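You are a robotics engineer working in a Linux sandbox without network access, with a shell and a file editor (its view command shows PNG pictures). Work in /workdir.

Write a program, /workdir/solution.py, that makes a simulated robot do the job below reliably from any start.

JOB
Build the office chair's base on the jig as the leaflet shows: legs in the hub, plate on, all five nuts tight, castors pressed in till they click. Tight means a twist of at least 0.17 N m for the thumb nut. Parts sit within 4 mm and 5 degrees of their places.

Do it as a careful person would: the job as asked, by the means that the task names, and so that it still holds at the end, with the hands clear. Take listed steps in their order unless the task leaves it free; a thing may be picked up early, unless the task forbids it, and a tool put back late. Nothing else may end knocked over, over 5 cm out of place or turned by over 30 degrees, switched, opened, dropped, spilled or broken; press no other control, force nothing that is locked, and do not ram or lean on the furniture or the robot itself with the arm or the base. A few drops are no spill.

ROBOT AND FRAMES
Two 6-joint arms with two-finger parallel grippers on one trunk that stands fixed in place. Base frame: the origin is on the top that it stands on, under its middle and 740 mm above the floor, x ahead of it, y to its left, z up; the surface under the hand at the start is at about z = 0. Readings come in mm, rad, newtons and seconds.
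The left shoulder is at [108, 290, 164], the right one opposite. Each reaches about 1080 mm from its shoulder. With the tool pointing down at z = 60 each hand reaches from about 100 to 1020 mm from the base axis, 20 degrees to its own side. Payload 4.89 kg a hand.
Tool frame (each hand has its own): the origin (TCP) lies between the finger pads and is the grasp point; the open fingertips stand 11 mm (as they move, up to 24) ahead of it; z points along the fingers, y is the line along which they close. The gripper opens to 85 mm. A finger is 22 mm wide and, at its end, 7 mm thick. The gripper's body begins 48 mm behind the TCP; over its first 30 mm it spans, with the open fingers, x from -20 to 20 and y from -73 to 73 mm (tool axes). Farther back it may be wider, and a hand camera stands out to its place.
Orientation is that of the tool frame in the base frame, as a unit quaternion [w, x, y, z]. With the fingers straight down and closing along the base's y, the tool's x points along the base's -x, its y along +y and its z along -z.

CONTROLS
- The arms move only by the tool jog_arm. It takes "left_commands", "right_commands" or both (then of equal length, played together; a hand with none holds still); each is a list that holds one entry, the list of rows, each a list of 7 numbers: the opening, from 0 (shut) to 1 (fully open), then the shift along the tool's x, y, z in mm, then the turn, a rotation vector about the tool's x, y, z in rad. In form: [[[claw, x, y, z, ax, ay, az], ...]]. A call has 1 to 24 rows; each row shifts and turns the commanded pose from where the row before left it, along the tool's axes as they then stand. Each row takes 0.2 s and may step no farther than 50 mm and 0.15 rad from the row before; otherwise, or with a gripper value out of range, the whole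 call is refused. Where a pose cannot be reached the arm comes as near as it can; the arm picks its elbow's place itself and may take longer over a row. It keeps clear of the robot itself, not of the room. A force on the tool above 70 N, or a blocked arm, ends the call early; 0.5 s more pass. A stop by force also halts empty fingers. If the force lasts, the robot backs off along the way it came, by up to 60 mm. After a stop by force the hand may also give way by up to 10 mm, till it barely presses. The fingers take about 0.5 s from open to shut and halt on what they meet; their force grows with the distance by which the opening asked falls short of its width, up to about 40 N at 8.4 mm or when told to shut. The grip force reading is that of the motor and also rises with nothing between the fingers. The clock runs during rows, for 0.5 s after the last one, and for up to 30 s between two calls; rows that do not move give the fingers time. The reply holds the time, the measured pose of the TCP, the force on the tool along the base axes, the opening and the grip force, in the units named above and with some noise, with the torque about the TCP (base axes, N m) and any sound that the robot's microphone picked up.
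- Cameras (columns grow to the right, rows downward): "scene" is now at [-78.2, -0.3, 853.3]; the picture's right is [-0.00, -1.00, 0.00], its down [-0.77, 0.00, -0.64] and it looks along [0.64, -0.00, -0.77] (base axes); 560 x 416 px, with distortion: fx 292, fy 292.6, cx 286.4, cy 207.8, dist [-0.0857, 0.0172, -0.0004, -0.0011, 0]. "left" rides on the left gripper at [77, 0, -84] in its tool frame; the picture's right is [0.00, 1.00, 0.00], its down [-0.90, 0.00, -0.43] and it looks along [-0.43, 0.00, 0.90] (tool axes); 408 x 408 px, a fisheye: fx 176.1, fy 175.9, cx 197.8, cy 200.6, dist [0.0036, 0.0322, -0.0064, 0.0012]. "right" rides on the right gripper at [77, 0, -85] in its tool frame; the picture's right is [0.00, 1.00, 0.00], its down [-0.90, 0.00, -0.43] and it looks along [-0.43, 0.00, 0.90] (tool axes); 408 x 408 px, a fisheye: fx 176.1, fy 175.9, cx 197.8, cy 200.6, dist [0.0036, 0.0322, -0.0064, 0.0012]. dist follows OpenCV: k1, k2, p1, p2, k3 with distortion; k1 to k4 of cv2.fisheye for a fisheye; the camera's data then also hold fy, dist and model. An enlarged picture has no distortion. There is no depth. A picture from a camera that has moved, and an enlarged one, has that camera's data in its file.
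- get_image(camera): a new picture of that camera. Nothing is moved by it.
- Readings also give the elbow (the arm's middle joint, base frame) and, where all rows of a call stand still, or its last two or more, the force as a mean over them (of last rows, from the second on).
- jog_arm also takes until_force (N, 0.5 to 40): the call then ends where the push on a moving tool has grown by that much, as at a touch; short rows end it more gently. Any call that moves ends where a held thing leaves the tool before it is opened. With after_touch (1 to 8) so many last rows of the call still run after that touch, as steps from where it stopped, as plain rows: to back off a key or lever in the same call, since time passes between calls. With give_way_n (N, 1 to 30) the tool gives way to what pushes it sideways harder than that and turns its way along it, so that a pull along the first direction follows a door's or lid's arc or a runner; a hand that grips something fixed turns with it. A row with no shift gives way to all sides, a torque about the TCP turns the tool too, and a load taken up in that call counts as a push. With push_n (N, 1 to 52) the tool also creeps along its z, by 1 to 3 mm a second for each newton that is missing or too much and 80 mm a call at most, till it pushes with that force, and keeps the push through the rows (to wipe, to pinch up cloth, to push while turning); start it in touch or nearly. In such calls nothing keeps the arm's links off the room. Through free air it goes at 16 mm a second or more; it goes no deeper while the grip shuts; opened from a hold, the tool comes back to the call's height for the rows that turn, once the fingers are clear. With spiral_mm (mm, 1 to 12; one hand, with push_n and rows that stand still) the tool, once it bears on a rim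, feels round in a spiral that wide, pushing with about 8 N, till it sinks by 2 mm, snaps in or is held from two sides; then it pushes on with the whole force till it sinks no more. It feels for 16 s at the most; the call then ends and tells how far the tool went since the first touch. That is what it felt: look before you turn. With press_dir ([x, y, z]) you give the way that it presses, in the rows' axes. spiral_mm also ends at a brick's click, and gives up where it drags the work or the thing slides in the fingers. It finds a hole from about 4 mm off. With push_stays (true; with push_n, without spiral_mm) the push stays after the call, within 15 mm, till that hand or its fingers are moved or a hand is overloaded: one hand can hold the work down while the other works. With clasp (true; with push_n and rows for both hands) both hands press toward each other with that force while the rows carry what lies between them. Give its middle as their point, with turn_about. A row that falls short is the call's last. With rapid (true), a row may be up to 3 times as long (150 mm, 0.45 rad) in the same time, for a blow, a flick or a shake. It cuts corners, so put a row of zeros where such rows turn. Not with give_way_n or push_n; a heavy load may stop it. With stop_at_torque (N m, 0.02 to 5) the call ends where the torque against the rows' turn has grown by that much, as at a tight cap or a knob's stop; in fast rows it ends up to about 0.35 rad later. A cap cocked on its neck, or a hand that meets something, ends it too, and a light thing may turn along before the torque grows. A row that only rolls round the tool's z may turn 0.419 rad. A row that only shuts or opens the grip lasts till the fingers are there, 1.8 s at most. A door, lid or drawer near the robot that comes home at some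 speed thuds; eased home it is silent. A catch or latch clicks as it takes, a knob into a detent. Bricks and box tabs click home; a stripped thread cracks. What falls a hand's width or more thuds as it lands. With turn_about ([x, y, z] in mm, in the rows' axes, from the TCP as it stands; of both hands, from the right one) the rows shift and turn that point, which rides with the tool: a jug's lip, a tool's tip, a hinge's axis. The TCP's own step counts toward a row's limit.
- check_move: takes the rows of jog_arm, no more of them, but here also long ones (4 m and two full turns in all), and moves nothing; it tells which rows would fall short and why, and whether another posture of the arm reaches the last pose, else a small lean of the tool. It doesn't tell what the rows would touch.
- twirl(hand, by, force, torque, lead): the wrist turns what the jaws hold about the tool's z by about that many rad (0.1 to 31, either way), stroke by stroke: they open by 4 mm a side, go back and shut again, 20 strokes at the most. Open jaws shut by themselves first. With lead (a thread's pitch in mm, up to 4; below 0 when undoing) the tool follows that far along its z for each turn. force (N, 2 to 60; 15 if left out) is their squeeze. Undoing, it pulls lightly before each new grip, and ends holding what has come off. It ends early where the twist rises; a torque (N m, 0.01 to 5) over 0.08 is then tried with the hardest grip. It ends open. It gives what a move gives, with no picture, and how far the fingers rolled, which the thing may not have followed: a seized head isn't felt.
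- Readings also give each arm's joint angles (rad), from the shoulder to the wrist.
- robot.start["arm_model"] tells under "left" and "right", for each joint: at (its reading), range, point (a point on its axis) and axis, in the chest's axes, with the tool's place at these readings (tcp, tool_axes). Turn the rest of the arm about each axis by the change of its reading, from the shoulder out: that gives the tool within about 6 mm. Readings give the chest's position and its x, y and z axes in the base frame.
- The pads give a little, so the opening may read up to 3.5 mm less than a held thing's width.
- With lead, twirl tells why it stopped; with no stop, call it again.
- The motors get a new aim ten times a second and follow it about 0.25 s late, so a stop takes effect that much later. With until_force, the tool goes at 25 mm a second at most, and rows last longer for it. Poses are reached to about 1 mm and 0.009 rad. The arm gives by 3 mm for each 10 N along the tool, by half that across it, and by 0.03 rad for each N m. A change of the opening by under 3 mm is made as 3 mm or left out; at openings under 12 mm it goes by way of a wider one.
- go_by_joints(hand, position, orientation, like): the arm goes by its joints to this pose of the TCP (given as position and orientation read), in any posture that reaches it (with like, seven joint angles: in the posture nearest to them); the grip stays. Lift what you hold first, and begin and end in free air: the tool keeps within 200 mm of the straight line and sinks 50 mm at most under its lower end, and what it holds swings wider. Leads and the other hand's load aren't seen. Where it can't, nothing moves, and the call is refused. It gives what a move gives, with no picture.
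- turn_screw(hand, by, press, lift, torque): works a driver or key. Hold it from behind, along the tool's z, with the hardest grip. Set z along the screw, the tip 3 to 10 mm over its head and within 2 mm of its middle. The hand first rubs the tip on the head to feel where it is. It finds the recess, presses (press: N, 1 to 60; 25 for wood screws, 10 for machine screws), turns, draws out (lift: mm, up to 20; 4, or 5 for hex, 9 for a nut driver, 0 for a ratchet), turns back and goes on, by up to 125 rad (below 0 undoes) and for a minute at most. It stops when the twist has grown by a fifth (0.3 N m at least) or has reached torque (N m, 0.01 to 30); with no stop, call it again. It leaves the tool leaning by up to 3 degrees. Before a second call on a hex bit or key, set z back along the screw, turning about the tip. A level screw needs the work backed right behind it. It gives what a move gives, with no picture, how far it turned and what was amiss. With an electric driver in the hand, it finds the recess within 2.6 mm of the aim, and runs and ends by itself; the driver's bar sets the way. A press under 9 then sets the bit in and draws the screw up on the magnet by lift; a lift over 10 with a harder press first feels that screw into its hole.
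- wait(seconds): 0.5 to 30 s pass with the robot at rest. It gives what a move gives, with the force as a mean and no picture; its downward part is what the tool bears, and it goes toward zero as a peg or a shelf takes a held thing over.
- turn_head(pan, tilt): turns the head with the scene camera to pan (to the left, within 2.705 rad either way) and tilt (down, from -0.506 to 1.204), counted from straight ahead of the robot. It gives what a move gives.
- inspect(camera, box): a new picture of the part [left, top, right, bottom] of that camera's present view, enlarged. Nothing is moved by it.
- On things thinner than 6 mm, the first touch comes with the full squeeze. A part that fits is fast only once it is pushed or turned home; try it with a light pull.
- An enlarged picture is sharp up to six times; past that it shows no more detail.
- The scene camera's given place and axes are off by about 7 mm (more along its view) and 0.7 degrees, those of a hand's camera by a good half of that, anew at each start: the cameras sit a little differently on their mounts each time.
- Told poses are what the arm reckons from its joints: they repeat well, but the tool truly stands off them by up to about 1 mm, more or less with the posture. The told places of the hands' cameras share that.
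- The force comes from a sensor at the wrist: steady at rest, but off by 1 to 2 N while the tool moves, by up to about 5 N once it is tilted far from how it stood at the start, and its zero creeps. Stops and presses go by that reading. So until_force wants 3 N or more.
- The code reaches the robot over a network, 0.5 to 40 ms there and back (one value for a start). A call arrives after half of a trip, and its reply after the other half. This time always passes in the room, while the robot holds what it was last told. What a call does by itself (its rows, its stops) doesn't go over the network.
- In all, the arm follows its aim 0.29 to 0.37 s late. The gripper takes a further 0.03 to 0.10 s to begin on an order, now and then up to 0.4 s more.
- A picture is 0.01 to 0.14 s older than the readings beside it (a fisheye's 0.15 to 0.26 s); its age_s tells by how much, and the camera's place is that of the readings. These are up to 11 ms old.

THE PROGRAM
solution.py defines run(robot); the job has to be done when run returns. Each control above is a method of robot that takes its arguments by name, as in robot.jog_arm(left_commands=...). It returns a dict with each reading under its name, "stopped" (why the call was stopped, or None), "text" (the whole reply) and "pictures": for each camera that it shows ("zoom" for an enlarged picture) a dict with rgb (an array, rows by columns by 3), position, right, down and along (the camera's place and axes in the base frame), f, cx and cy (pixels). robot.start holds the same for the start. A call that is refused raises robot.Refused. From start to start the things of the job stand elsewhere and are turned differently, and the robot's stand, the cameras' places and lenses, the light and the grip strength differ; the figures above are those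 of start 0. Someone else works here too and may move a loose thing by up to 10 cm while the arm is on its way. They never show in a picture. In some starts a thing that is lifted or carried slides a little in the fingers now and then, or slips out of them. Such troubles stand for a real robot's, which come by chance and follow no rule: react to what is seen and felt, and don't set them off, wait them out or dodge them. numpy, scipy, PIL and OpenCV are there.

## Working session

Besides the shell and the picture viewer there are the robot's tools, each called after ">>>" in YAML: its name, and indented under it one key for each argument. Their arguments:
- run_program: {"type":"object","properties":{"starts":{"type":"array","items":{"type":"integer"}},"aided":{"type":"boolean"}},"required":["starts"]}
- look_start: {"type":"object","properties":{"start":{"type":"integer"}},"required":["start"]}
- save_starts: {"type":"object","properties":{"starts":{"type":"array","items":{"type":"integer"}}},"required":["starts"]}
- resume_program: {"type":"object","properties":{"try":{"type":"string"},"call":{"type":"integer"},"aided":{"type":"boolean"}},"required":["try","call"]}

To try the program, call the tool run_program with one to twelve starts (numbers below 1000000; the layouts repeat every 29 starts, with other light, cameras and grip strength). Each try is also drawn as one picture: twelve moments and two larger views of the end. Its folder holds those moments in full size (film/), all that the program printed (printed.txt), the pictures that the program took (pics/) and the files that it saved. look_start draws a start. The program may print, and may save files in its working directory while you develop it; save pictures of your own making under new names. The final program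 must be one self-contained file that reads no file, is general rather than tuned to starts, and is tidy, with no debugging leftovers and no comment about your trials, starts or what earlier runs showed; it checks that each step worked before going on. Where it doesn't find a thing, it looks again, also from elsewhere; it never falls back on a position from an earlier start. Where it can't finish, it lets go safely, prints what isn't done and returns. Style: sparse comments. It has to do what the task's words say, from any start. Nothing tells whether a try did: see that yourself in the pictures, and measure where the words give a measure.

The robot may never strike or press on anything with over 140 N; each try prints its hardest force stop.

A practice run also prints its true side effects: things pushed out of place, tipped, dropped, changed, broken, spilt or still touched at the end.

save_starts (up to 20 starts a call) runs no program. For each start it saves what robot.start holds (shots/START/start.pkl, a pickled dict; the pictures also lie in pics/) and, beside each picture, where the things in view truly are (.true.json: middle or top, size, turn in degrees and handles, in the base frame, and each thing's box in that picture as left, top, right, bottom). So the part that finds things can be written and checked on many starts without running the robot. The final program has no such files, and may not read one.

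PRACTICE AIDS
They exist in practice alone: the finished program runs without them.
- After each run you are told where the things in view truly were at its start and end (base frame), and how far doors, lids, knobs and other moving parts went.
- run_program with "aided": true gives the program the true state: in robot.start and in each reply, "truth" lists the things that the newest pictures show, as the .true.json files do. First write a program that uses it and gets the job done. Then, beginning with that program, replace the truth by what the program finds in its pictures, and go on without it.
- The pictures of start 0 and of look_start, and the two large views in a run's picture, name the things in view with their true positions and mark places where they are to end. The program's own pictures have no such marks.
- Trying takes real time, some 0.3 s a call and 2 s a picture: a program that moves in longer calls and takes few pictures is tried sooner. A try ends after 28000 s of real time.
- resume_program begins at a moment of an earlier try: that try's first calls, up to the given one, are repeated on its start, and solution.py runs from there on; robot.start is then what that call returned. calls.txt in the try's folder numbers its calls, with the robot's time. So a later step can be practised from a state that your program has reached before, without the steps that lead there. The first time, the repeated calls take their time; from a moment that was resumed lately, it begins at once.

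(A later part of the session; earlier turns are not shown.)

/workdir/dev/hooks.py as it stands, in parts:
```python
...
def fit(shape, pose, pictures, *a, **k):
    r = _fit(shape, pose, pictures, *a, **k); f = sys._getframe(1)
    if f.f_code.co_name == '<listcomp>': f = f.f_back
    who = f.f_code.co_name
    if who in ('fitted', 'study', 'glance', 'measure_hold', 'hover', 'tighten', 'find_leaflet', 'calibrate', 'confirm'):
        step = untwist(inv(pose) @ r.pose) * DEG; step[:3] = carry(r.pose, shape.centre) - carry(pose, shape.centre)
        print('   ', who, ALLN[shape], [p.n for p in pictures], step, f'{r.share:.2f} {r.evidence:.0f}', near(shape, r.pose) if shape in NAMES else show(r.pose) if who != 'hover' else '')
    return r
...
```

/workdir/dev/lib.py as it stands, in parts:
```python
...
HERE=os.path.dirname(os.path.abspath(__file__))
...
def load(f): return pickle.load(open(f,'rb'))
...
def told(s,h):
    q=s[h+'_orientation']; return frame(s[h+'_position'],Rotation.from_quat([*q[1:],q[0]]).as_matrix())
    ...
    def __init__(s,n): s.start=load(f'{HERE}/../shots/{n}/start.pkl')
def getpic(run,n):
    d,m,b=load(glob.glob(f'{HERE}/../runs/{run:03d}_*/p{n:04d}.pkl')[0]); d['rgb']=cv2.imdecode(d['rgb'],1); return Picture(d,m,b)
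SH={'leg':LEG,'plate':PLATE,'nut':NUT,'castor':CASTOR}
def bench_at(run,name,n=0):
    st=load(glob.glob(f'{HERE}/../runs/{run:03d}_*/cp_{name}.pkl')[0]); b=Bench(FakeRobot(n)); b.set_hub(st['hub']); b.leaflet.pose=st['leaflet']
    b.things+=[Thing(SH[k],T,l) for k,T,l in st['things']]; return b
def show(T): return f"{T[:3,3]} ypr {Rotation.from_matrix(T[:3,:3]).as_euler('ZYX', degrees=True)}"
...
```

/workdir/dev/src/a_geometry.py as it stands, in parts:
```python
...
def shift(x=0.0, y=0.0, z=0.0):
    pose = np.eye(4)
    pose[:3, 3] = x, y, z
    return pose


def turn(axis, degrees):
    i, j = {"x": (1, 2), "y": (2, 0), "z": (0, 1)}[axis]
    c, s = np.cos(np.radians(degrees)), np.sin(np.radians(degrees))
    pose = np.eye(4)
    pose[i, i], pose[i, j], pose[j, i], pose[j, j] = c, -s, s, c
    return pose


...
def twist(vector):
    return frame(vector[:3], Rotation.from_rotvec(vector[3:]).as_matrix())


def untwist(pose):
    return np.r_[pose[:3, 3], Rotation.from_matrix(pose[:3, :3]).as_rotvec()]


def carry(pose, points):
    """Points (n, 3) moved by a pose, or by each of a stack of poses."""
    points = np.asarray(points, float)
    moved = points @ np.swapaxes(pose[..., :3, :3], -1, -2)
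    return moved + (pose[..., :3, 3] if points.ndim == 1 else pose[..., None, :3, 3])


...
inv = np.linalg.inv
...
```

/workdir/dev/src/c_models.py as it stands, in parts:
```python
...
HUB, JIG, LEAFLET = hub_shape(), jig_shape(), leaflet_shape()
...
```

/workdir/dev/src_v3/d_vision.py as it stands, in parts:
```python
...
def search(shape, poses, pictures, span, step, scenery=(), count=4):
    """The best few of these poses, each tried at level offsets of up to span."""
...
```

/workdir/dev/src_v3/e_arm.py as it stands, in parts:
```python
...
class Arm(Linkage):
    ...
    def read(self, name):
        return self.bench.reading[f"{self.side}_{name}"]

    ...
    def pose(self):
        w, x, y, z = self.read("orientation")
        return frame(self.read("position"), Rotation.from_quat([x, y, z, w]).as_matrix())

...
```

>>> run_program:
  starts: [1,13,6]
  aided: true

```text
start 1: the program ran to its end; ended at 1259 s after 584 calls; force stops 0; side effects: none; picture: runs/022_start1/film.png
truly, at the start (base frame, mm): base leg middle [740.0, -456.0, 17.0], turned 90.0 degrees; base leg middle [660.0, -456.0, 17.0], turned 90.0 degrees; base leg middle [580.0, -456.0, 17.0], turned 90.0 degrees; base leg middle [500.0, -456.0, 17.0], turned 90.0 degrees; base leg middle [420.0, -456.0, 17.0], turned 90.0 degrees; clamp plate middle [784.0, 434.0, 9.0], turned 79.0 degrees; twin-wheel castor middle [807.0, 289.0, 24.0], turned -36.0 degrees; thumb nut middle [577.0, 382.0, 11.0], turned 62.0 degrees; twin-wheel castor middle [590.0, 219.0, 24.0], turned -27.0 degrees; thumb nut middle [376.0, 455.0, 11.0], turned 68.0 degrees; twin-wheel castor middle [790.0, 125.0, 24.0], turned 171.0 degrees; thumb nut middle [556.0, 243.0, 11.0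], turned 21.0 degrees; twin-wheel castor middle [413.0, 159.0, 24.0], turned -135.0 degrees; thumb nut middle [515.0, 224.0, 11.0], turned 42.0 degrees; twin-wheel castor middle [466.0, 342.0, 24.0], turned -129.0 degrees; thumb nut middle [611.0, 474.0, 11.0], turned -64.0 degrees
truly, at the end (base frame, mm): base leg middle [770.0, -56.0, 51.0], turned 0.0 degrees; base leg middle [663.0, -201.0, 51.0], turned -72.0 degrees; base leg middle [490.0, -145.0, 51.0], turned -144.0 degrees; base leg middle [490.0, 36.0, 51.0], turned 144.0 degrees; base leg middle [663.0, 92.0, 51.0], turned 72.0 degrees; clamp plate middle [616.0, -55.0, 71.0], turned 18.0 degrees; twin-wheel castor middle [395.0, 105.0, 102.0], turned 144.0 degrees; thumb nut middle [558.0, -55.0, 81.0], turned 143.0 degrees; twin-wheel castor middle [699.0, -314.0, 102.0], turned -72.0 degrees; thumb nut middle [661.0, -89.0, 81.0], turned 30.0 degrees; twin-wheel castor middle [888.0, -56.0, 102.0], turned 0.0 degrees; thumb nut middle [597.0, -109.0, 81.0], turned 155.0 degrees; twin-wheel castor middle [394.0, -214.0, 102.0], turned -144.0 degrees; thumb nut middle [661.0, -21.0, 81.0], turned 179.0 degrees; twin-wheel castor middle [700.0, 204.0, 102.0], turned 72.0 degrees; thumb nut middle [597.0, -1.0, 81.0], turned -66.0 degrees
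 92 | est-true [-0.8 -0.1  0.3] yaw -36.0 tilt 90
   -> width 53.6
  set_down #530 
    fitted castor [532] [-0.1  2.1  0.2 -0.1  0.1  0.1] 0.77 36 | est-true [-0.3  0.3  0.6] yaw 180.0 tilt 90
    #533 t=1141.5 jog_arm {'until_force': 4} p=[818.2, 422.2, 52.7] F=[0.9, 0.2, 0.9] w=53.6 g=44.2 ['stopped in row 13 (left hand): TOUCH']
    study castor [538, 540] [ 0.5  0.1 -0.2  0.3 -0.1  0.9] 0.84 158 | est-true [-0.4 -0.5  0.2] yaw 179.0 tilt 90
    recognise castor [538, 540] -> [838.5 389.4  24. ] ypr [179.7  -0.7  90.1] 0.85 160 | est-true [-0.4 -0.5  0.2] yaw 179.0 tilt 90 3.4s
  take #540 left castor at [818.6 408.5  24.2] cost 3.8 w 57 g [20.  4. 36.] ypr [ 90.  30. 180.] to seat [409.8  93.9  82.7] ypr [144.   0.   0.]
    glance castor [543] [ 0.3  0.6 -0.3  0.1 -0.4 -0.5] 0.87 93 | est-true [-0.1  0.  -0.2] yaw 179.0 tilt 90
   -> width 57.2
  insert #546 
    fitted castor [549] [ 0.3  0.4 -1.   0.2  0.   0. ] 0.90 75 | est-true [-0.8 -0.3  0.6] yaw 143.0 tilt 0
    hover leg [549] [-0.6 -0.8 -0.1  0.  -0.   0. ] 0.91 61 | est-true [-0.3 -0.7  1.8] yaw 144.0 tilt 0
    #551 t=1182.7 jog_arm {'until_force': 5} p=[390.9, 101.2, 122.1] F=[1.1, -1.7, 0.7] w=57.2 g=43.6 ['stopped in row 12 (left hand): TOUCH']
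   -> depth [-0.6  0.6  2.5  0.1  0.2  0.2]
    glance castor [554] [ 0.4 -0.6  2.1  0.6  0.1 -0. ] 0.78 71 | est-true [-0.  -0.8  0.8] yaw 144.0 tilt 0
  take #554 right castor at [393.6 105.7 101.7] cost 0.0 w 48.0 g [12.   0.  42.9] ypr [180.   0. 180.] to table [409.8  93.9  82.7] ypr [144.   0.   0.]
    glance castor [558] [ 0.1  0.   0.   0.1 -0.  -0.2] 0.63 30 | est-true [-0.3 -0.3 -1.3] yaw 144.0 tilt 0
   -> width 48.0
  press_home #560 
    #561 t=1203.6 jog_arm {'push_n': 16} p=[401.0, 101.3, 126.2] F=[-0.7, -1.0, 15.3] w=48.0 g=43.5 []
    #562 t=1205.5 jog_arm {'push_n': 20} p=[401.0, 101.4, 126.0] F=[-0.1, -1.5, 21.6] w=48.0 g=43.0 []
    #563 t=1207.5 jog_arm {'push_n': 24} p=[401.0, 101.4, 125.9] F=[-0.4, -1.2, 23.5] w=48.0 g=43.8 []
    #564 t=1209.4 jog_arm {'push_n': 28} p=[401.1, 101.5, 124.9] F=[-1.8, -5.6, 29.6] w=48.0 g=43.7 ['heard: snap']
    #565 t=1211.3 jog_arm {'push_n': 2} p=[400.7, 100.7, 125.1] F=[3.5, 0.2, 2.2] w=48.0 g=44.0 []
== tidying up call 567 t=1214.5 real 1433 missing [0, 0, 0, 0]
  slide_leaflet #567 
  take #567 left leaflet at [239.8 -20.8 131.6] 
   -> width 2.8
    find_leaflet leaflet [580, 583] [-1.6 -4.4  0.1 -0.1 -0.1 -1.1] 0.65 23 [ 333.1 -141.1    0.3] ypr [-1.1 -0.1 -0.1]
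The base is built.

start 13: the program ran to its end; ended at 331 s after 156 calls; force stops 0; side effects: none; picture: runs/022_start13/film.png
truly, at the start (base frame, mm): base leg middle [740.0, -506.0, 17.0], turned 90.0 degrees; base leg middle [660.0, -506.0, 17.0], turned 90.0 degrees; base leg middle [580.0, -506.0, 17.0], turned 90.0 degrees; base leg middle [500.0, -506.0, 17.0], turned 90.0 degrees; base leg middle [420.0, -506.0, 17.0], turned 90.0 degrees; clamp plate middle [750.0, 401.0, 9.0], turned -171.0 degrees; twin-wheel castor middle [625.0, 164.0, 24.0], turned 67.0 degrees; thumb nut middle [847.0, 238.0, 11.0], turned 9.0 degrees; twin-wheel castor middle [759.0, 133.0, 24.0], turned 23.0 degrees; thumb nut middle [588.0, 391.0, 11.0], turned 121.0 degrees; twin-wheel castor middle [262.0, 342.0, 24.0], turned -136.0 degrees; thumb nut middle [312.0, 183.0, 11.0], turned 48.0 degrees; twin-wheel castor middle [458.0, 92.0, 24.0], turned -144.0 degrees; thumb nut middle [377.0, 166.0, 11.0], turned -57.0 degrees; twin-wheel castor middle [449.0, 404.0, 24.0], turned -4.0 degrees; thumb nut middle [449.0, 281.0, 11.0], turned 124.0 degrees
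truly, at the end (base frame, mm): base leg middle [740.0, -506.0, 17.0], turned 90.0 degrees; base leg middle [660.0, -506.0, 17.0], turned 90.0 degrees; base leg middle [580.0, -506.0, 17.0], turned 90.0 degrees; base leg middle [500.0, -506.0, 17.0], turned 90.0 degrees; base leg middle [420.0, -506.0, 17.0], turned 90.0 degrees; clamp plate middle [750.0, 401.0, 9.0], turned -171.0 degrees; twin-wheel castor middle [625.0, 164.0, 24.0], turned 67.0 degrees; thumb nut middle [847.0, 238.0, 11.0], turned 9.0 degrees; twin-wheel castor middle [759.0, 133.0, 24.0], turned 23.0 degrees; thumb nut middle [588.0, 391.0, 11.0], turned 121.0 degrees; twin-wheel castor middle [262.0, 342.0, 24.0], turned -136.0 degrees; thumb nut middle [312.0, 183.0, 11.0], turned 48.0 degrees; twin-wheel castor middle [458.0, 92.0, 24.0], turned -144.0 degrees; thumb nut middle [377.0, 166.0, 11.0], turned -57.0 degrees; twin-wheel castor middle [449.0, 404.0, 24.0], turned -4.0 degrees; thumb nut middle [449.0, 281.0, 11.0], turned 124.0 degrees
 the left camera does not show the hub clearly
    find_leaflet leaflet [65, 65, 65] [-1.3  2.4  0.  -0.  -0.  -2.5] 0.54 20 [ 367.8 -123.9    0. ] ypr [-6.1 -0.  -0. ]
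    find_leaflet leaflet [68, 71] [ 4.8 -3.1  0.1  0.  -0.1 -0.9] 0.54 10 [ 364.4 -136.8    0.3] ypr [-7.6 -0.1  0. ]
    calibrate hub [74] [ 0.2 -1.2 -4.8  0.   0.   0.3] 0.96 108 [ 616.7 -112.2   57.2] ypr [-0.3  0.   0. ]
    calibrate hub [74, 76, 78, 80, 82, 84, 86] [-0.9  1.  -0.   0.   0.  -0.6] 0.25 -313 [ 615.8 -111.2   62. ] ypr [-0.9  0.   0. ]
finding the jig: the left camera does not show the hub clearly
    find_leaflet leaflet [86, 86, 86] [-1.3  1.9  0.  -0.  -0.  -2.4] 0.54 20 [ 367.8 -123.9    0. ] ypr [-6.1 -0.  -0. ]
    find_leaflet leaflet [89, 93] [ 4.4 -3.7  0.1  0.  -0.1 -0.9] 0.44 -4 [ 363.9 -137.     0.3] ypr [-7.6 -0.1  0. ]
    calibrate hub [96] [-0.1 -1.1 -4.9  0.   0.   0.3] 0.96 108 [ 616.3 -112.1   57.1] ypr [-0.4  0.   0. ]
    calibrate hub [96, 98, 101, 103, 105, 108, 110] [-1.3  1.3  0.1  0.   0.  -1. ] 0.25 -308 [ 615.  -110.8   62.1] ypr [-1.4  0.   0. ]
finding the jig: the left camera does not show the hub clearly
    find_leaflet leaflet [110, 110, 110] [-1.3  1.9  0.  -0.  -0.  -2.4] 0.54 20 [ 367.8 -123.9    0. ] ypr [-6.1 -0.  -0. ]
    find_leaflet leaflet [113, 117] [ 4.7 -3.5  0.1  0.  -0.1 -0.8] 0.55 11 [ 364.3 -136.6    0.3] ypr [-7.5 -0.1  0. ]
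    calibrate hub [121] [-0.  -1.2 -4.6  0.   0.   0.3] 0.96 108 [ 616.4 -112.1   57.4] ypr [-0.4  0.   0. ]
    calibrate hub [121, 123, 125, 127, 129, 131, 133] [-0.7  1.2  0.1  0.  -0.   0. ] 0.26 -307 [ 615.7 -111.    62.1] ypr [-0.3 -0.   0. ]
finding the jig: the left camera does not show the hub clearly
    find_leaflet leaflet [133, 133, 133] [-1.3  1.9  0.  -0.  -0.  -2.4] 0.54 20 [ 367.8 -123.9    0. ] ypr [-6.1 -0.  -0. ]
    find_leaflet leaflet [137, 140] [ 4.8 -3.6  0.1  0.  -0.1 -0.9] 0.51 5 [ 364.3 -136.8    0.3] ypr [-7.6 -0.1  0. ]
    calibrate hub [143] [-0.1 -1.2 -4.9  0.   0.   0.4] 0.96 108 [ 616.3 -112.1   57.1] ypr [-0.3  0.   0. ]
    calibrate hub [143, 145, 147, 149, 151, 153, 155] [-2.3  1.3  0.1  0.   0.  -1.6] 0.27 -287 [ 614.  -110.8   62.1] ypr [-2.  0.  0.]
finding the jig: the left camera does not show the hub clearly
== tidying up call 155 t=326.5 real 327 missing [5, 1, 5, 5]
Not done: finding the jig, leg 1, leg 2, leg 3, leg 4, leg 5, clamp plate, thumb nut 1, thumb nut 2, thumb nut 3, thumb nut 4, thumb nut 5, castor 1, castor 2, castor 3, castor 4, castor 5

start 6: the program ran to its end; ended at 615 s after 296 calls; force stops 0; side effects: none; picture: runs/022_start6/film.png
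truly, at the start (base frame, mm): base leg middle [890.0, -406.0, 17.0], turned 90.0 degrees; base leg middle [810.0, -406.0, 17.0], turned 90.0 degrees; base leg middle [730.0, -406.0, 17.0], turned 90.0 degrees; base leg middle [650.0, -406.0, 17.0], turned 90.0 degrees; base leg middle [570.0, -406.0, 17.0], turned 90.0 degrees; clamp plate middle [929.0, 548.0, 9.0], turned 165.0 degrees; twin-wheel castor middle [999.0, 286.0, 24.0], turned -80.0 degrees; thumb nut middle [762.0, 535.0, 11.0], turned -161.0 degrees; twin-wheel castor middle [888.0, 247.0, 24.0], turned 56.0 degrees; thumb nut middle [711.0, 502.0, 11.0], turned 157.0 degrees; twin-wheel castor middle [570.0, 213.0, 24.0], turned 167.0 degrees; thumb nut middle [428.0, 279.0, 11.0], turned 47.0 degrees; twin-wheel castor middle [685.0, 423.0, 24.0], turned 11.0 degrees; thumb nut middle [559.0, 391.0, 11.0], turned 119.0 degrees; twin-wheel castor middle [456.0, 396.0, 24.0], turned 136.0 degrees; thumb nut middle [716.0, 259.0, 11.0], turned 147.0 degrees
truly, at the end (base frame, mm): base leg middle [890.0, -406.0, 17.0], turned 90.0 degrees; base leg middle [810.0, -406.0, 17.0], turned 90.0 degrees; base leg middle [730.0, -406.0, 17.0], turned 90.0 degrees; base leg middle [650.0, -406.0, 17.0], turned 90.0 degrees; base leg middle [570.0, -406.0, 17.0], turned 90.0 degrees; clamp plate middle [929.0, 548.0, 9.0], turned 165.0 degrees; twin-wheel castor middle [999.0, 286.0, 24.0], turned -80.0 degrees; thumb nut middle [762.0, 535.0, 11.0], turned -161.0 degrees; twin-wheel castor middle [888.0, 247.0, 24.0], turned 56.0 degrees; thumb nut middle [711.0, 502.0, 11.0], turned 157.0 degrees; twin-wheel castor middle [570.0, 213.0, 24.0], turned 167.0 degrees; thumb nut middle [428.0, 279.0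, 11.0], turned 47.0 degrees; twin-wheel castor middle [685.0, 423.0, 24.0], turned 11.0 degrees; thumb nut middle [559.0, 391.0, 11.0], turned 119.0 degrees; twin-wheel castor middle [456.0, 396.0, 24.0], turned 136.0 degrees; thumb nut middle [716.0, 259.0, 11.0], turned 147.0 degrees
0.  -0.1] 0.96 564 [765.8  -5.2  62.6] ypr [-0.1 -0.   0. ]
  look_at #194 [746.  164.8   0. ] 380
  look_at #196 [566.2 375.    0. ] 380
  look_at #198 [866.3 394.6   0. ] 380
    calibrate hub [204] [ 0.7 -0.4  2.8 -0.  -0.  -0.3] 0.96 113 [769.5  -8.6  64.8] ypr [-0.4 -0.  -0. ]
    calibrate hub [204, 206, 208, 210, 213, 215] [-1.4  0.8  0.   0.   0.   0.8] 0.32 -182 [768.   -7.8  62. ] ypr [0.4 0.  0. ]
finding the jig: the right camera does not show the hub clearly
    find_leaflet leaflet [215, 215, 215] [-3.3  2.3  0.2  0.2  0.6 -1.6] 0.46 -50 [507.2 -31.6  -0.9] ypr [-2.   0.7  0.2]
    find_leaflet leaflet [217, 221] [ 4.1  6.8 -0.   0.1  0.3  0.7] 0.46 -9 [505.6 -33.6  -0.5] ypr [-2.7  0.3  0.1]
    calibrate hub [225] [ 0.8  1.2  0.6  0.  -0.   0.3] 0.96 115 [765.8  -5.4  62.6] ypr [-0.1 -0.   0. ]
    calibrate hub [225, 228, 230, 232, 234] [ 0.   0.1  0.5  0.  -0.   0.1] 0.96 568 [765.8  -5.3  62.5] ypr [ 0. -0.  0.]
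  look_at #234 [745.8 164.7   0. ] 380
  look_at #236 [565.7 374.7   0. ] 380
  look_at #238 [865.7 394.8   0. ] 380
    calibrate hub [245] [ 0.7 -0.4  3.  -0.  -0.  -0.4] 0.97 115 [769.5  -8.7  65. ] ypr [-0.4 -0.  -0. ]
    calibrate hub [245, 247, 250, 252, 254, 256] [-1.4  0.9 -0.1  0.   0.   1.1] 0.32 -169 [768.1  -7.8  61.9] ypr [0.7 0.  0. ]
finding the jig: the right camera does not show the hub clearly
    find_leaflet leaflet [256, 256, 256] [-3.3  2.3  0.2  0.2  0.6 -1.6] 0.46 -50 [507.2 -31.6  -0.9] ypr [-2.   0.7  0.2]
    find_leaflet leaflet [258, 261] [-4.9  2.2 -0.   0.1  0.3 -2.1] 0.45 -11 [506.4 -32.9  -0.5] ypr [-2.5  0.3  0.1]
    calibrate hub [264] [ 0.8 -1.5  0.4  0.  -0.   0.4] 0.96 116 [765.8  -5.1  62.4] ypr [ 0. -0.  0.]
    calibrate hub [264, 267, 269, 271, 273] [ 0.  -0.1  0.3  0.  -0.   0. ] 0.95 556 [765.8  -5.1  62.3] ypr [ 0.1 -0.   0. ]
  look_at #273 [745.6 164.8   0. ] 380
  look_at #276 [565.4 374.7   0. ] 380
  look_at #278 [865.4 395.    0. ] 380
    calibrate hub [285] [ 0.7 -0.6  2.9 -0.  -0.  -0.4] 0.97 115 [769.5  -8.8  64.9] ypr [-0.4 -0.  -0. ]
    calibrate hub [285, 287, 289, 291, 293, 295] [-1.4  0.9 -0.1  0.  -0.   1. ] 0.33 -168 [768.1  -7.8  61.9] ypr [ 0.6 -0.   0. ]
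finding the jig: the right camera does not show the hub clearly
== tidying up call 295 t=610.6 real 608 missing [5, 0, 0, 0]
Not done: finding the jig, leg 1, leg 2, leg 3, leg 4, leg 5, clamp plate, thumb nut 1, thumb nut 2, thumb nut 3, thumb nut 4, thumb nut 5, castor 1, castor 2, castor 3, castor 4, castor 5
```

```bash
cd /workdir/runs; ls -ld --time-style=full-iso 022_*; head -12 022_start13/printed.txt | cut -c1-200; head -22 022_start6/printed.txt | cut -c1-200; grep -v "^    " 022_start1/printed.txt | grep -v "^   ->\|^  insert\|^  take" | cut -c1-150
```

```text
drwxr-xr-x 4 agent agent 12288 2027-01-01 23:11:05.808454326 +0000 022_start1
drwxr-xr-x 4 agent agent  4096 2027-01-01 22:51:33.052398261 +0000 022_start13
drwxr-xr-x 4 agent agent  4096 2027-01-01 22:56:17.812411874 +0000 022_start6
== finding the jig call 0 t=0.0 real 0 missing [5, 1, 5, 5]
    find_leaflet leaflet [0, 0, 0] [-1.3  1.6  0.  -0.  -0.  -2.4] 0.55 22 [ 367.8 -123.9    0. ] ypr [-6.1 -0.  -0. ]
    find_leaflet leaflet [3, 6] [-3.1 -3.4  0.1  0.1 -0.  -0.2] 0.54 11 [ 366.4 -135.1    0.1] ypr [-7.  -0.   0.1]
    calibrate hub [9] [ 0.1 -1.1 -4.9  0.   0.   0.4] 0.96 110 [ 616.5 -112.1   57.1] ypr [-0.3  0.   0. ]
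    calibrate hub [9, 11, 13, 15, 17, 19, 21] [-1.   1.2 -0.1  0.  -0.  -0.5] 0.25 -307 [ 615.5 -110.9   61.9] ypr [-0.8 -0.   0. ]
finding the jig: the left camera does not show the hub clearly
    find_leaflet leaflet [21, 21, 21] [-1.3  2.   0.  -0.  -0.  -2.4] 0.54 19 [ 367.8 -123.9    0. ] ypr [-6.1 -0.  -0. ]
    find_leaflet leaflet [24, 27] [ 4.9 -3.3  0.1  0.  -0.1 -0.8] 0.55 11 [ 364.5 -136.5    0.3] ypr [-7.5 -0.1  0. ]
    calibrate hub [30] [ 0.  -1.4 -4.9  0.   0.   0.4] 0.95 107 [ 616.5 -112.3   57.1] ypr [-0.3  0.   0. ]
    calibrate hub [30, 33, 35, 37, 39, 41, 43] [-1.6  1.1  0.2  0.  -0.  -1.6] 0.25 -320 [ 614.9 -111.3   62.2] ypr [-1.9 -0.   0. ]
finding the jig: the left camera does not show the hub clearly
    find_leaflet leaflet [43, 43, 43] [-1.3  1.6  0.  -0.  -0.  -2.4] 0.54 21 [ 367.8 -123.9    0. ] ypr [-6.1 -0.  -0. ]
== finding the jig call 0 t=0.0 real 0 missing [5, 1, 5, 5]
    find_leaflet leaflet [0, 0, 0] [-0.4 -0.2  0.2  0.2  0.5  0.5] 0.41 -41 [506.4 -32.   -0.7] ypr [-2.2  0.5  0.2]
    find_leaflet leaflet [3, 6] [ 2.1  3.2 -0.   0.1  0.4  0.4] 0.41 -19 [509.2 -29.1  -0.6] ypr [-2.3  0.3  0.1]
    calibrate hub [10] [ 0.  -0.8 -1.2 -0.  -0.  -0.4] 0.97 116 [769.9  -5.5  60.8] ypr [-0.1 -0.  -0. ]
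    calibrate hub [10, 13, 15, 17, 19] [-3.9  0.3  0.7  0.  -0.   0. ] 0.97 580 [765.9  -5.2  62.7] ypr [-0. -0.  0.]
  look_at #19 [746.  164.8   0. ] 380
    recognise leg [22] -> [635.7 267.  -21.7] ypr [ 143.    -9.9 -178.4] 0.39 -8 | est-true [-54.7 764.1  -3.1] yaw 90.0 tilt 10 1.5s
    recognise clamp plate [23] -> [930.5 549.2   0.1] ypr [ 2.7 -0.   0. ] 0.88 93 | est-true [ 1.5  1.2 -0.4] yaw 165.0 tilt 0 0.4s
    recognise thumb nut [24] -> [762.6 536.   -0.4] ypr [42.7 -1.   0.9] 0.93 29 | est-true [ 0.6  0.8 -0.9] yaw -161.0 tilt 0 0.3s
    recognise thumb nut [25] -> [559.3 391.9  -0.5] ypr [51.1  0.8  1.4] 0.95 30 | est-true [ 0.5  0.8 -1. ] yaw 119.0 tilt 0 0.3s
    recognise thumb nut [26] -> [717.3 258.5   0.1] ypr [78.9  0.7 -0.8] 0.98 26 | est-true [ 1.2 -0.4 -0.4] yaw 147.0 tilt 0 0.3s
    recognise thumb nut [27] -> [428.  279.3  -0.6] ypr [160.6  -1.2   0.4] 0.90 26 | est-true [ 0.3  0.3 -1.1] yaw 47.0 tilt 0 0.3s
    recognise thumb nut [28] -> [713.4 501.    0. ] ypr [-52.7  -3.9   1.3] 0.63 8 | est-true [ 1.8 -0.6 -0.5] yaw 157.0 tilt 0 0.3s
    recognise castor [29] -> [457.6 368.   25. ] ypr [136.1   0.3  90. ] 0.80 84 | est-true [ 0.4 -0.4  0.9] yaw 136.0 tilt 90 1.6s
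    recognise castor [30] -> [1014.4  309.3   25.7] ypr [-79.4  -0.4  90.1] 0.81 88 | est-true [0.4 0.1 1.9] yaw -80.0 tilt 90 1.8s
    recognise castor [31] -> [862.2 240.4  24.9] ypr [56.  -0.6 90. ] 0.80 78 | est-true [ 1.1 -0.6  1.1] yaw 56.0 tilt 90 1.9s
    recognise castor [32] -> [662.3 438.8  27. ] ypr [10.9 -0.4 93.3] 0.81 79 | est-true [0.6 0.9 2. ] yaw 11.0 tilt 90 1.9s
    recognise castor [33] -> [586.3 190.1  25.7] ypr [167.8  -0.7  90.7] 0.82 85 | est-true [ 0.7 -0.1  1.8] yaw 167.0 tilt 90 1.7s
  look_at #33 [566.1 374.9   0. ] 380
  look_at #35 [866.1 394.8   0. ] 380
    calibrate hub [42] [ 0.5 -0.6  2.8 -0.  -0.  -0.3] 0.96 114 [769.4  -8.8  64.8] ypr [-0.4 -0.  -0. ]
    calibrate hub [42, 44, 46, 48, 50, 53] [-1.6  1.3 -0.1  0.   0.   1.1] 0.33 -159 [767.9  -7.6  61.9] ypr [0.8 0.  0. ]
== finding the jig call 0 t=0.0 real 0 missing [5, 1, 5, 5]
  look_at #24 [595.  115.2   0. ] 380
  look_at #36 [415.1 325.3   0. ] 380
  look_at #40 [715.1 345.1   0. ] 380
  look_at #58 [ 584.2 -454.9    0. ] 380
  look_at #63 [ 524.1 -534.9    0. ] 280
  look_at #65 [ 764.1 -535.1    0. ] 280
  look_at #68 [ 524.3 -294.9    0. ] 280
== leg 1 call 71 t=135.3 real 171 missing [0, 0, 0, 0]
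== leg 2 call 90 t=182.6 real 226 missing [0, 0, 0, 0]
== leg 3 call 111 t=226.7 real 278 missing [0, 0, 0, 0]
  make_room #111 cost inf
  slide_leaflet #111 
== leg 4 call 152 t=327.8 real 384 missing [0, 0, 0, 0]
== leg 5 call 173 t=387.2 real 452 missing [0, 0, 0, 0]
  make_room #173 cost inf
leg 5: there is no way to take a leg to its seat
== clamp plate call 197 t=447.4 real 523 missing [0, 0, 0, 0]
== thumb nut 1 call 218 t=490.1 real 572 missing [0, 0, 0, 0]
== thumb nut 2 call 238 t=526.6 real 614 missing [0, 0, 0, 0]
== thumb nut 3 call 258 t=563.0 real 654 missing [0, 0, 0, 0]
== thumb nut 4 call 279 t=601.1 real 695 missing [0, 0, 0, 0]
== thumb nut 5 call 299 t=638.1 real 736 missing [0, 0, 0, 0]
  make_room #299 cost inf
  put_aside #299 castor [589.7 219.2  25.2]
  set_down #309 
== castor 1 call 333 t=700.5 real 809 missing [0, 0, 0, 0]
  press_home #357 
== castor 2 call 363 t=768.0 real 891 missing [0, 0, 0, 0]
castor 2: the castor is no longer where it was
  look_at #374 [593.5 484.6   0. ] 300
  press_home #421 
== castor 3 call 426 t=905.4 real 1052 missing [0, 0, 0, 0]
  press_home #465 
== castor 4 call 472 t=1002.7 real 1181 missing [0, 0, 0, 0]
solution.py:1694: UserWarning: Gimbal lock detected. Setting third angle to zero since it is not possible to uniquely determine all angles.
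  logged(Hands, 'take', lambda j, arm, thing, grasp: f'{arm.side} {name(thing)} at {thing.centre} {about_move(j)}', lambda r, j, arm, *a: f'width {arm
  set_down #482 
  press_home #515 
== castor 5 call 519 t=1107.8 real 1306 missing [0, 0, 0, 0]
  set_down #530 
  press_home #560 
== tidying up call 567 t=1214.5 real 1433 missing [0, 0, 0, 0]
  slide_leaflet #567 
The base is built.
```

```bash
cd /workdir/dev; grep -n least_squares src/*; python3 - <<'E'
s=open('lib.py').read()
s=s.replace("""def getpic(run,n):
    d,m,b=load(glob.glob(f'{HERE}/../runs/{run:03d}_*/p{n:04d}.pkl')[0]);""","""def rundir(run): return glob.glob(f'{HERE}/../runs/{run[0]:03d}_start{run[1]}' if isinstance(run,tuple) else f'{HERE}/../runs/{run:03d}_*')[0]
def getpic(run,n):
    d,m,b=load(f'{rundir(run)}/p{n:04d}.pkl');""")
s=s.replace("st=load(glob.glob(f'{HERE}/../runs/{run:03d}_*/cp_{name}.pkl')[0]);","st=load(f'{rundir(run)}/cp_{name}.pkl');")
open('lib.py','w').write(s)
E
cat > t21.py <<'E'
from lib import *
for run,ns,hub in (((22,13),[9,11,13,15,17,19,21],(616.5,-112)),((22,6),[42,44,46,48,50,53],(766,-5)),((22,6),[10,13,15,17,19],(766,-5))):
    P=[getpic(run,n) for n in ns]; H=shift(*hub,62); seen=[]
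    for p in P:
        g=search(HUB,[H@turn('z',a) for a in (-6,-3,0,3,6)],[p],30,3)[0]
        r=fit(HUB,g,[p],(5,5,4,0.1,0.1,3)); print(show(r.pose),round(r.share,2)); seen.append(carry(inv(p.told),r.pose[:3,3]))
    def res(x): 
        M=twist(x[:6]); return np.r_[np.ravel([carry(p.told@M,s)-(*x[6:],62) for p,s in zip(P,seen)]),x[:3]/4,np.degrees(x[3:6])/.5]
    x=least_squares(res,np.r_[np.zeros(6),hub]).x; print(x*[1,1,1,57,57,57,1,1],res(x).round(1))
    for p in P: p.mount=twist(x[:6])
    r=fit(HUB,shift(*x[6:],62),P,(8,8,.3,.05,.05,2),(4,2.5,1.5,.8,.8),pivot=H,mount_slack=(4,4,4,.5,.5,.5)); print(show(r.pose),r.share,untwist(P[0].mount)*[1,1,1,57,57,57])
E
python3 t21.py
```

```text
src/a_geometry.py:13:from scipy.optimize import least_squares
[ 616.49 -112.1    57.02] ypr [-0.33  0.01  0.01] 0.96
[ 621.32 -103.33   57.53] ypr [-0.45  0.01 -0.02] 0.94
[ 611.5  -102.31   54.78] ypr [-0.32 -0.03 -0.02] 0.92
[611.44 -99.23  57.73] ypr [-0.4  -0.02 -0.01] 0.95
[611.82 -99.19  57.25] ypr [-0.38 -0.01 -0.01] 0.93
[614.52 -99.13  55.9 ] ypr [-0.45  0.    0.  ] 0.94
[ 609.8  -102.26   57.34] ypr [0.   0.   0.01] 0.79
[  -6.35    4.36   -3.14   -0.13    0.25   -0.28  614.85 -105.61] [-0.1 -0.2 -0.1  0.   0.   0.1 -0.3  0.5 -0.1  0.1  0.4  0.3 -0.   0.4 -0.  -0.1  0.5 -0.5  0.4 -1.6 -0.3 -1.6  1.1 -0.8 -0.3  0.5 -0.6]
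[ 614.7  -105.49   61.82] ypr [-0.1   0.01  0.  ] 0.9002012610435486 [-7.23  4.89 -2.7   0.04  0.34 -0.14]
[769.42  -8.81  64.83] ypr [-0.36 -0.01 -0.01] 0.96
[763.29 -10.52  64.83] ypr [-0.37 -0.   -0.01] 0.96
[760.63  -3.24  65.69] ypr [-0.21  0.04  0.01] 0.94
[760.9   -1.01  64.82] ypr [-0.38  0.01  0.02] 0.94
[759.66  -1.5   61.39] ypr [-0.34  0.03  0.02] 0.95
[760.7   -7.74  56.68] ypr [0.27 0.02 0.02] 0.88
[ -0.8    1.14   2.77  -0.54  -0.34  -0.39 765.48  -5.71] [ 0.3  0.2  0.4 -0.4  0.   1.2 -0.6  1.2  0.6 -0.6  2.1  0.2 -1.1  1.6 -0.3  2.3 -5.  -1.9 -0.2  0.3  0.7 -1.1 -0.7 -0.8]
[765.49  -4.69  61.43] ypr [-0.01 -0.01 -0.01] 0.9188029766082764 [-2.28  1.79  4.55 -0.35 -0.08 -0.41]
[769.89  -5.55  60.74] ypr [-0.06 -0.04 -0.01] 0.97
[761.74  -6.76  60.46] ypr [-0.27  0.04  0.  ] 0.95
[761.96  -5.44  60.57] ypr [ 0.04  0.02 -0.  ] 0.95
[763.77  -5.53  59.  ] ypr [-0.05  0.06 -0.01] 0.95
[766.73  -9.13  60.94] ypr [ 0.   -0.02 -0.03] 0.97
[  0.1    3.34  -0.03  -0.21   0.05   0.01 765.92  -5.35] [ 0.2  0.2  0.2 -0.4 -0.4 -0.4 -0.1  0.2 -0.   0.4  0.1  0.2 -0.1 -0.1  0.3  0.   0.8 -0.  -0.4  0.1  0. ]
[765.93  -5.2   62.66] ypr [-0.02 -0.01  0.  ] 0.9703750014305115 [ 0.13  2.62 -1.13 -0.51  0.03  0.  ]
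```

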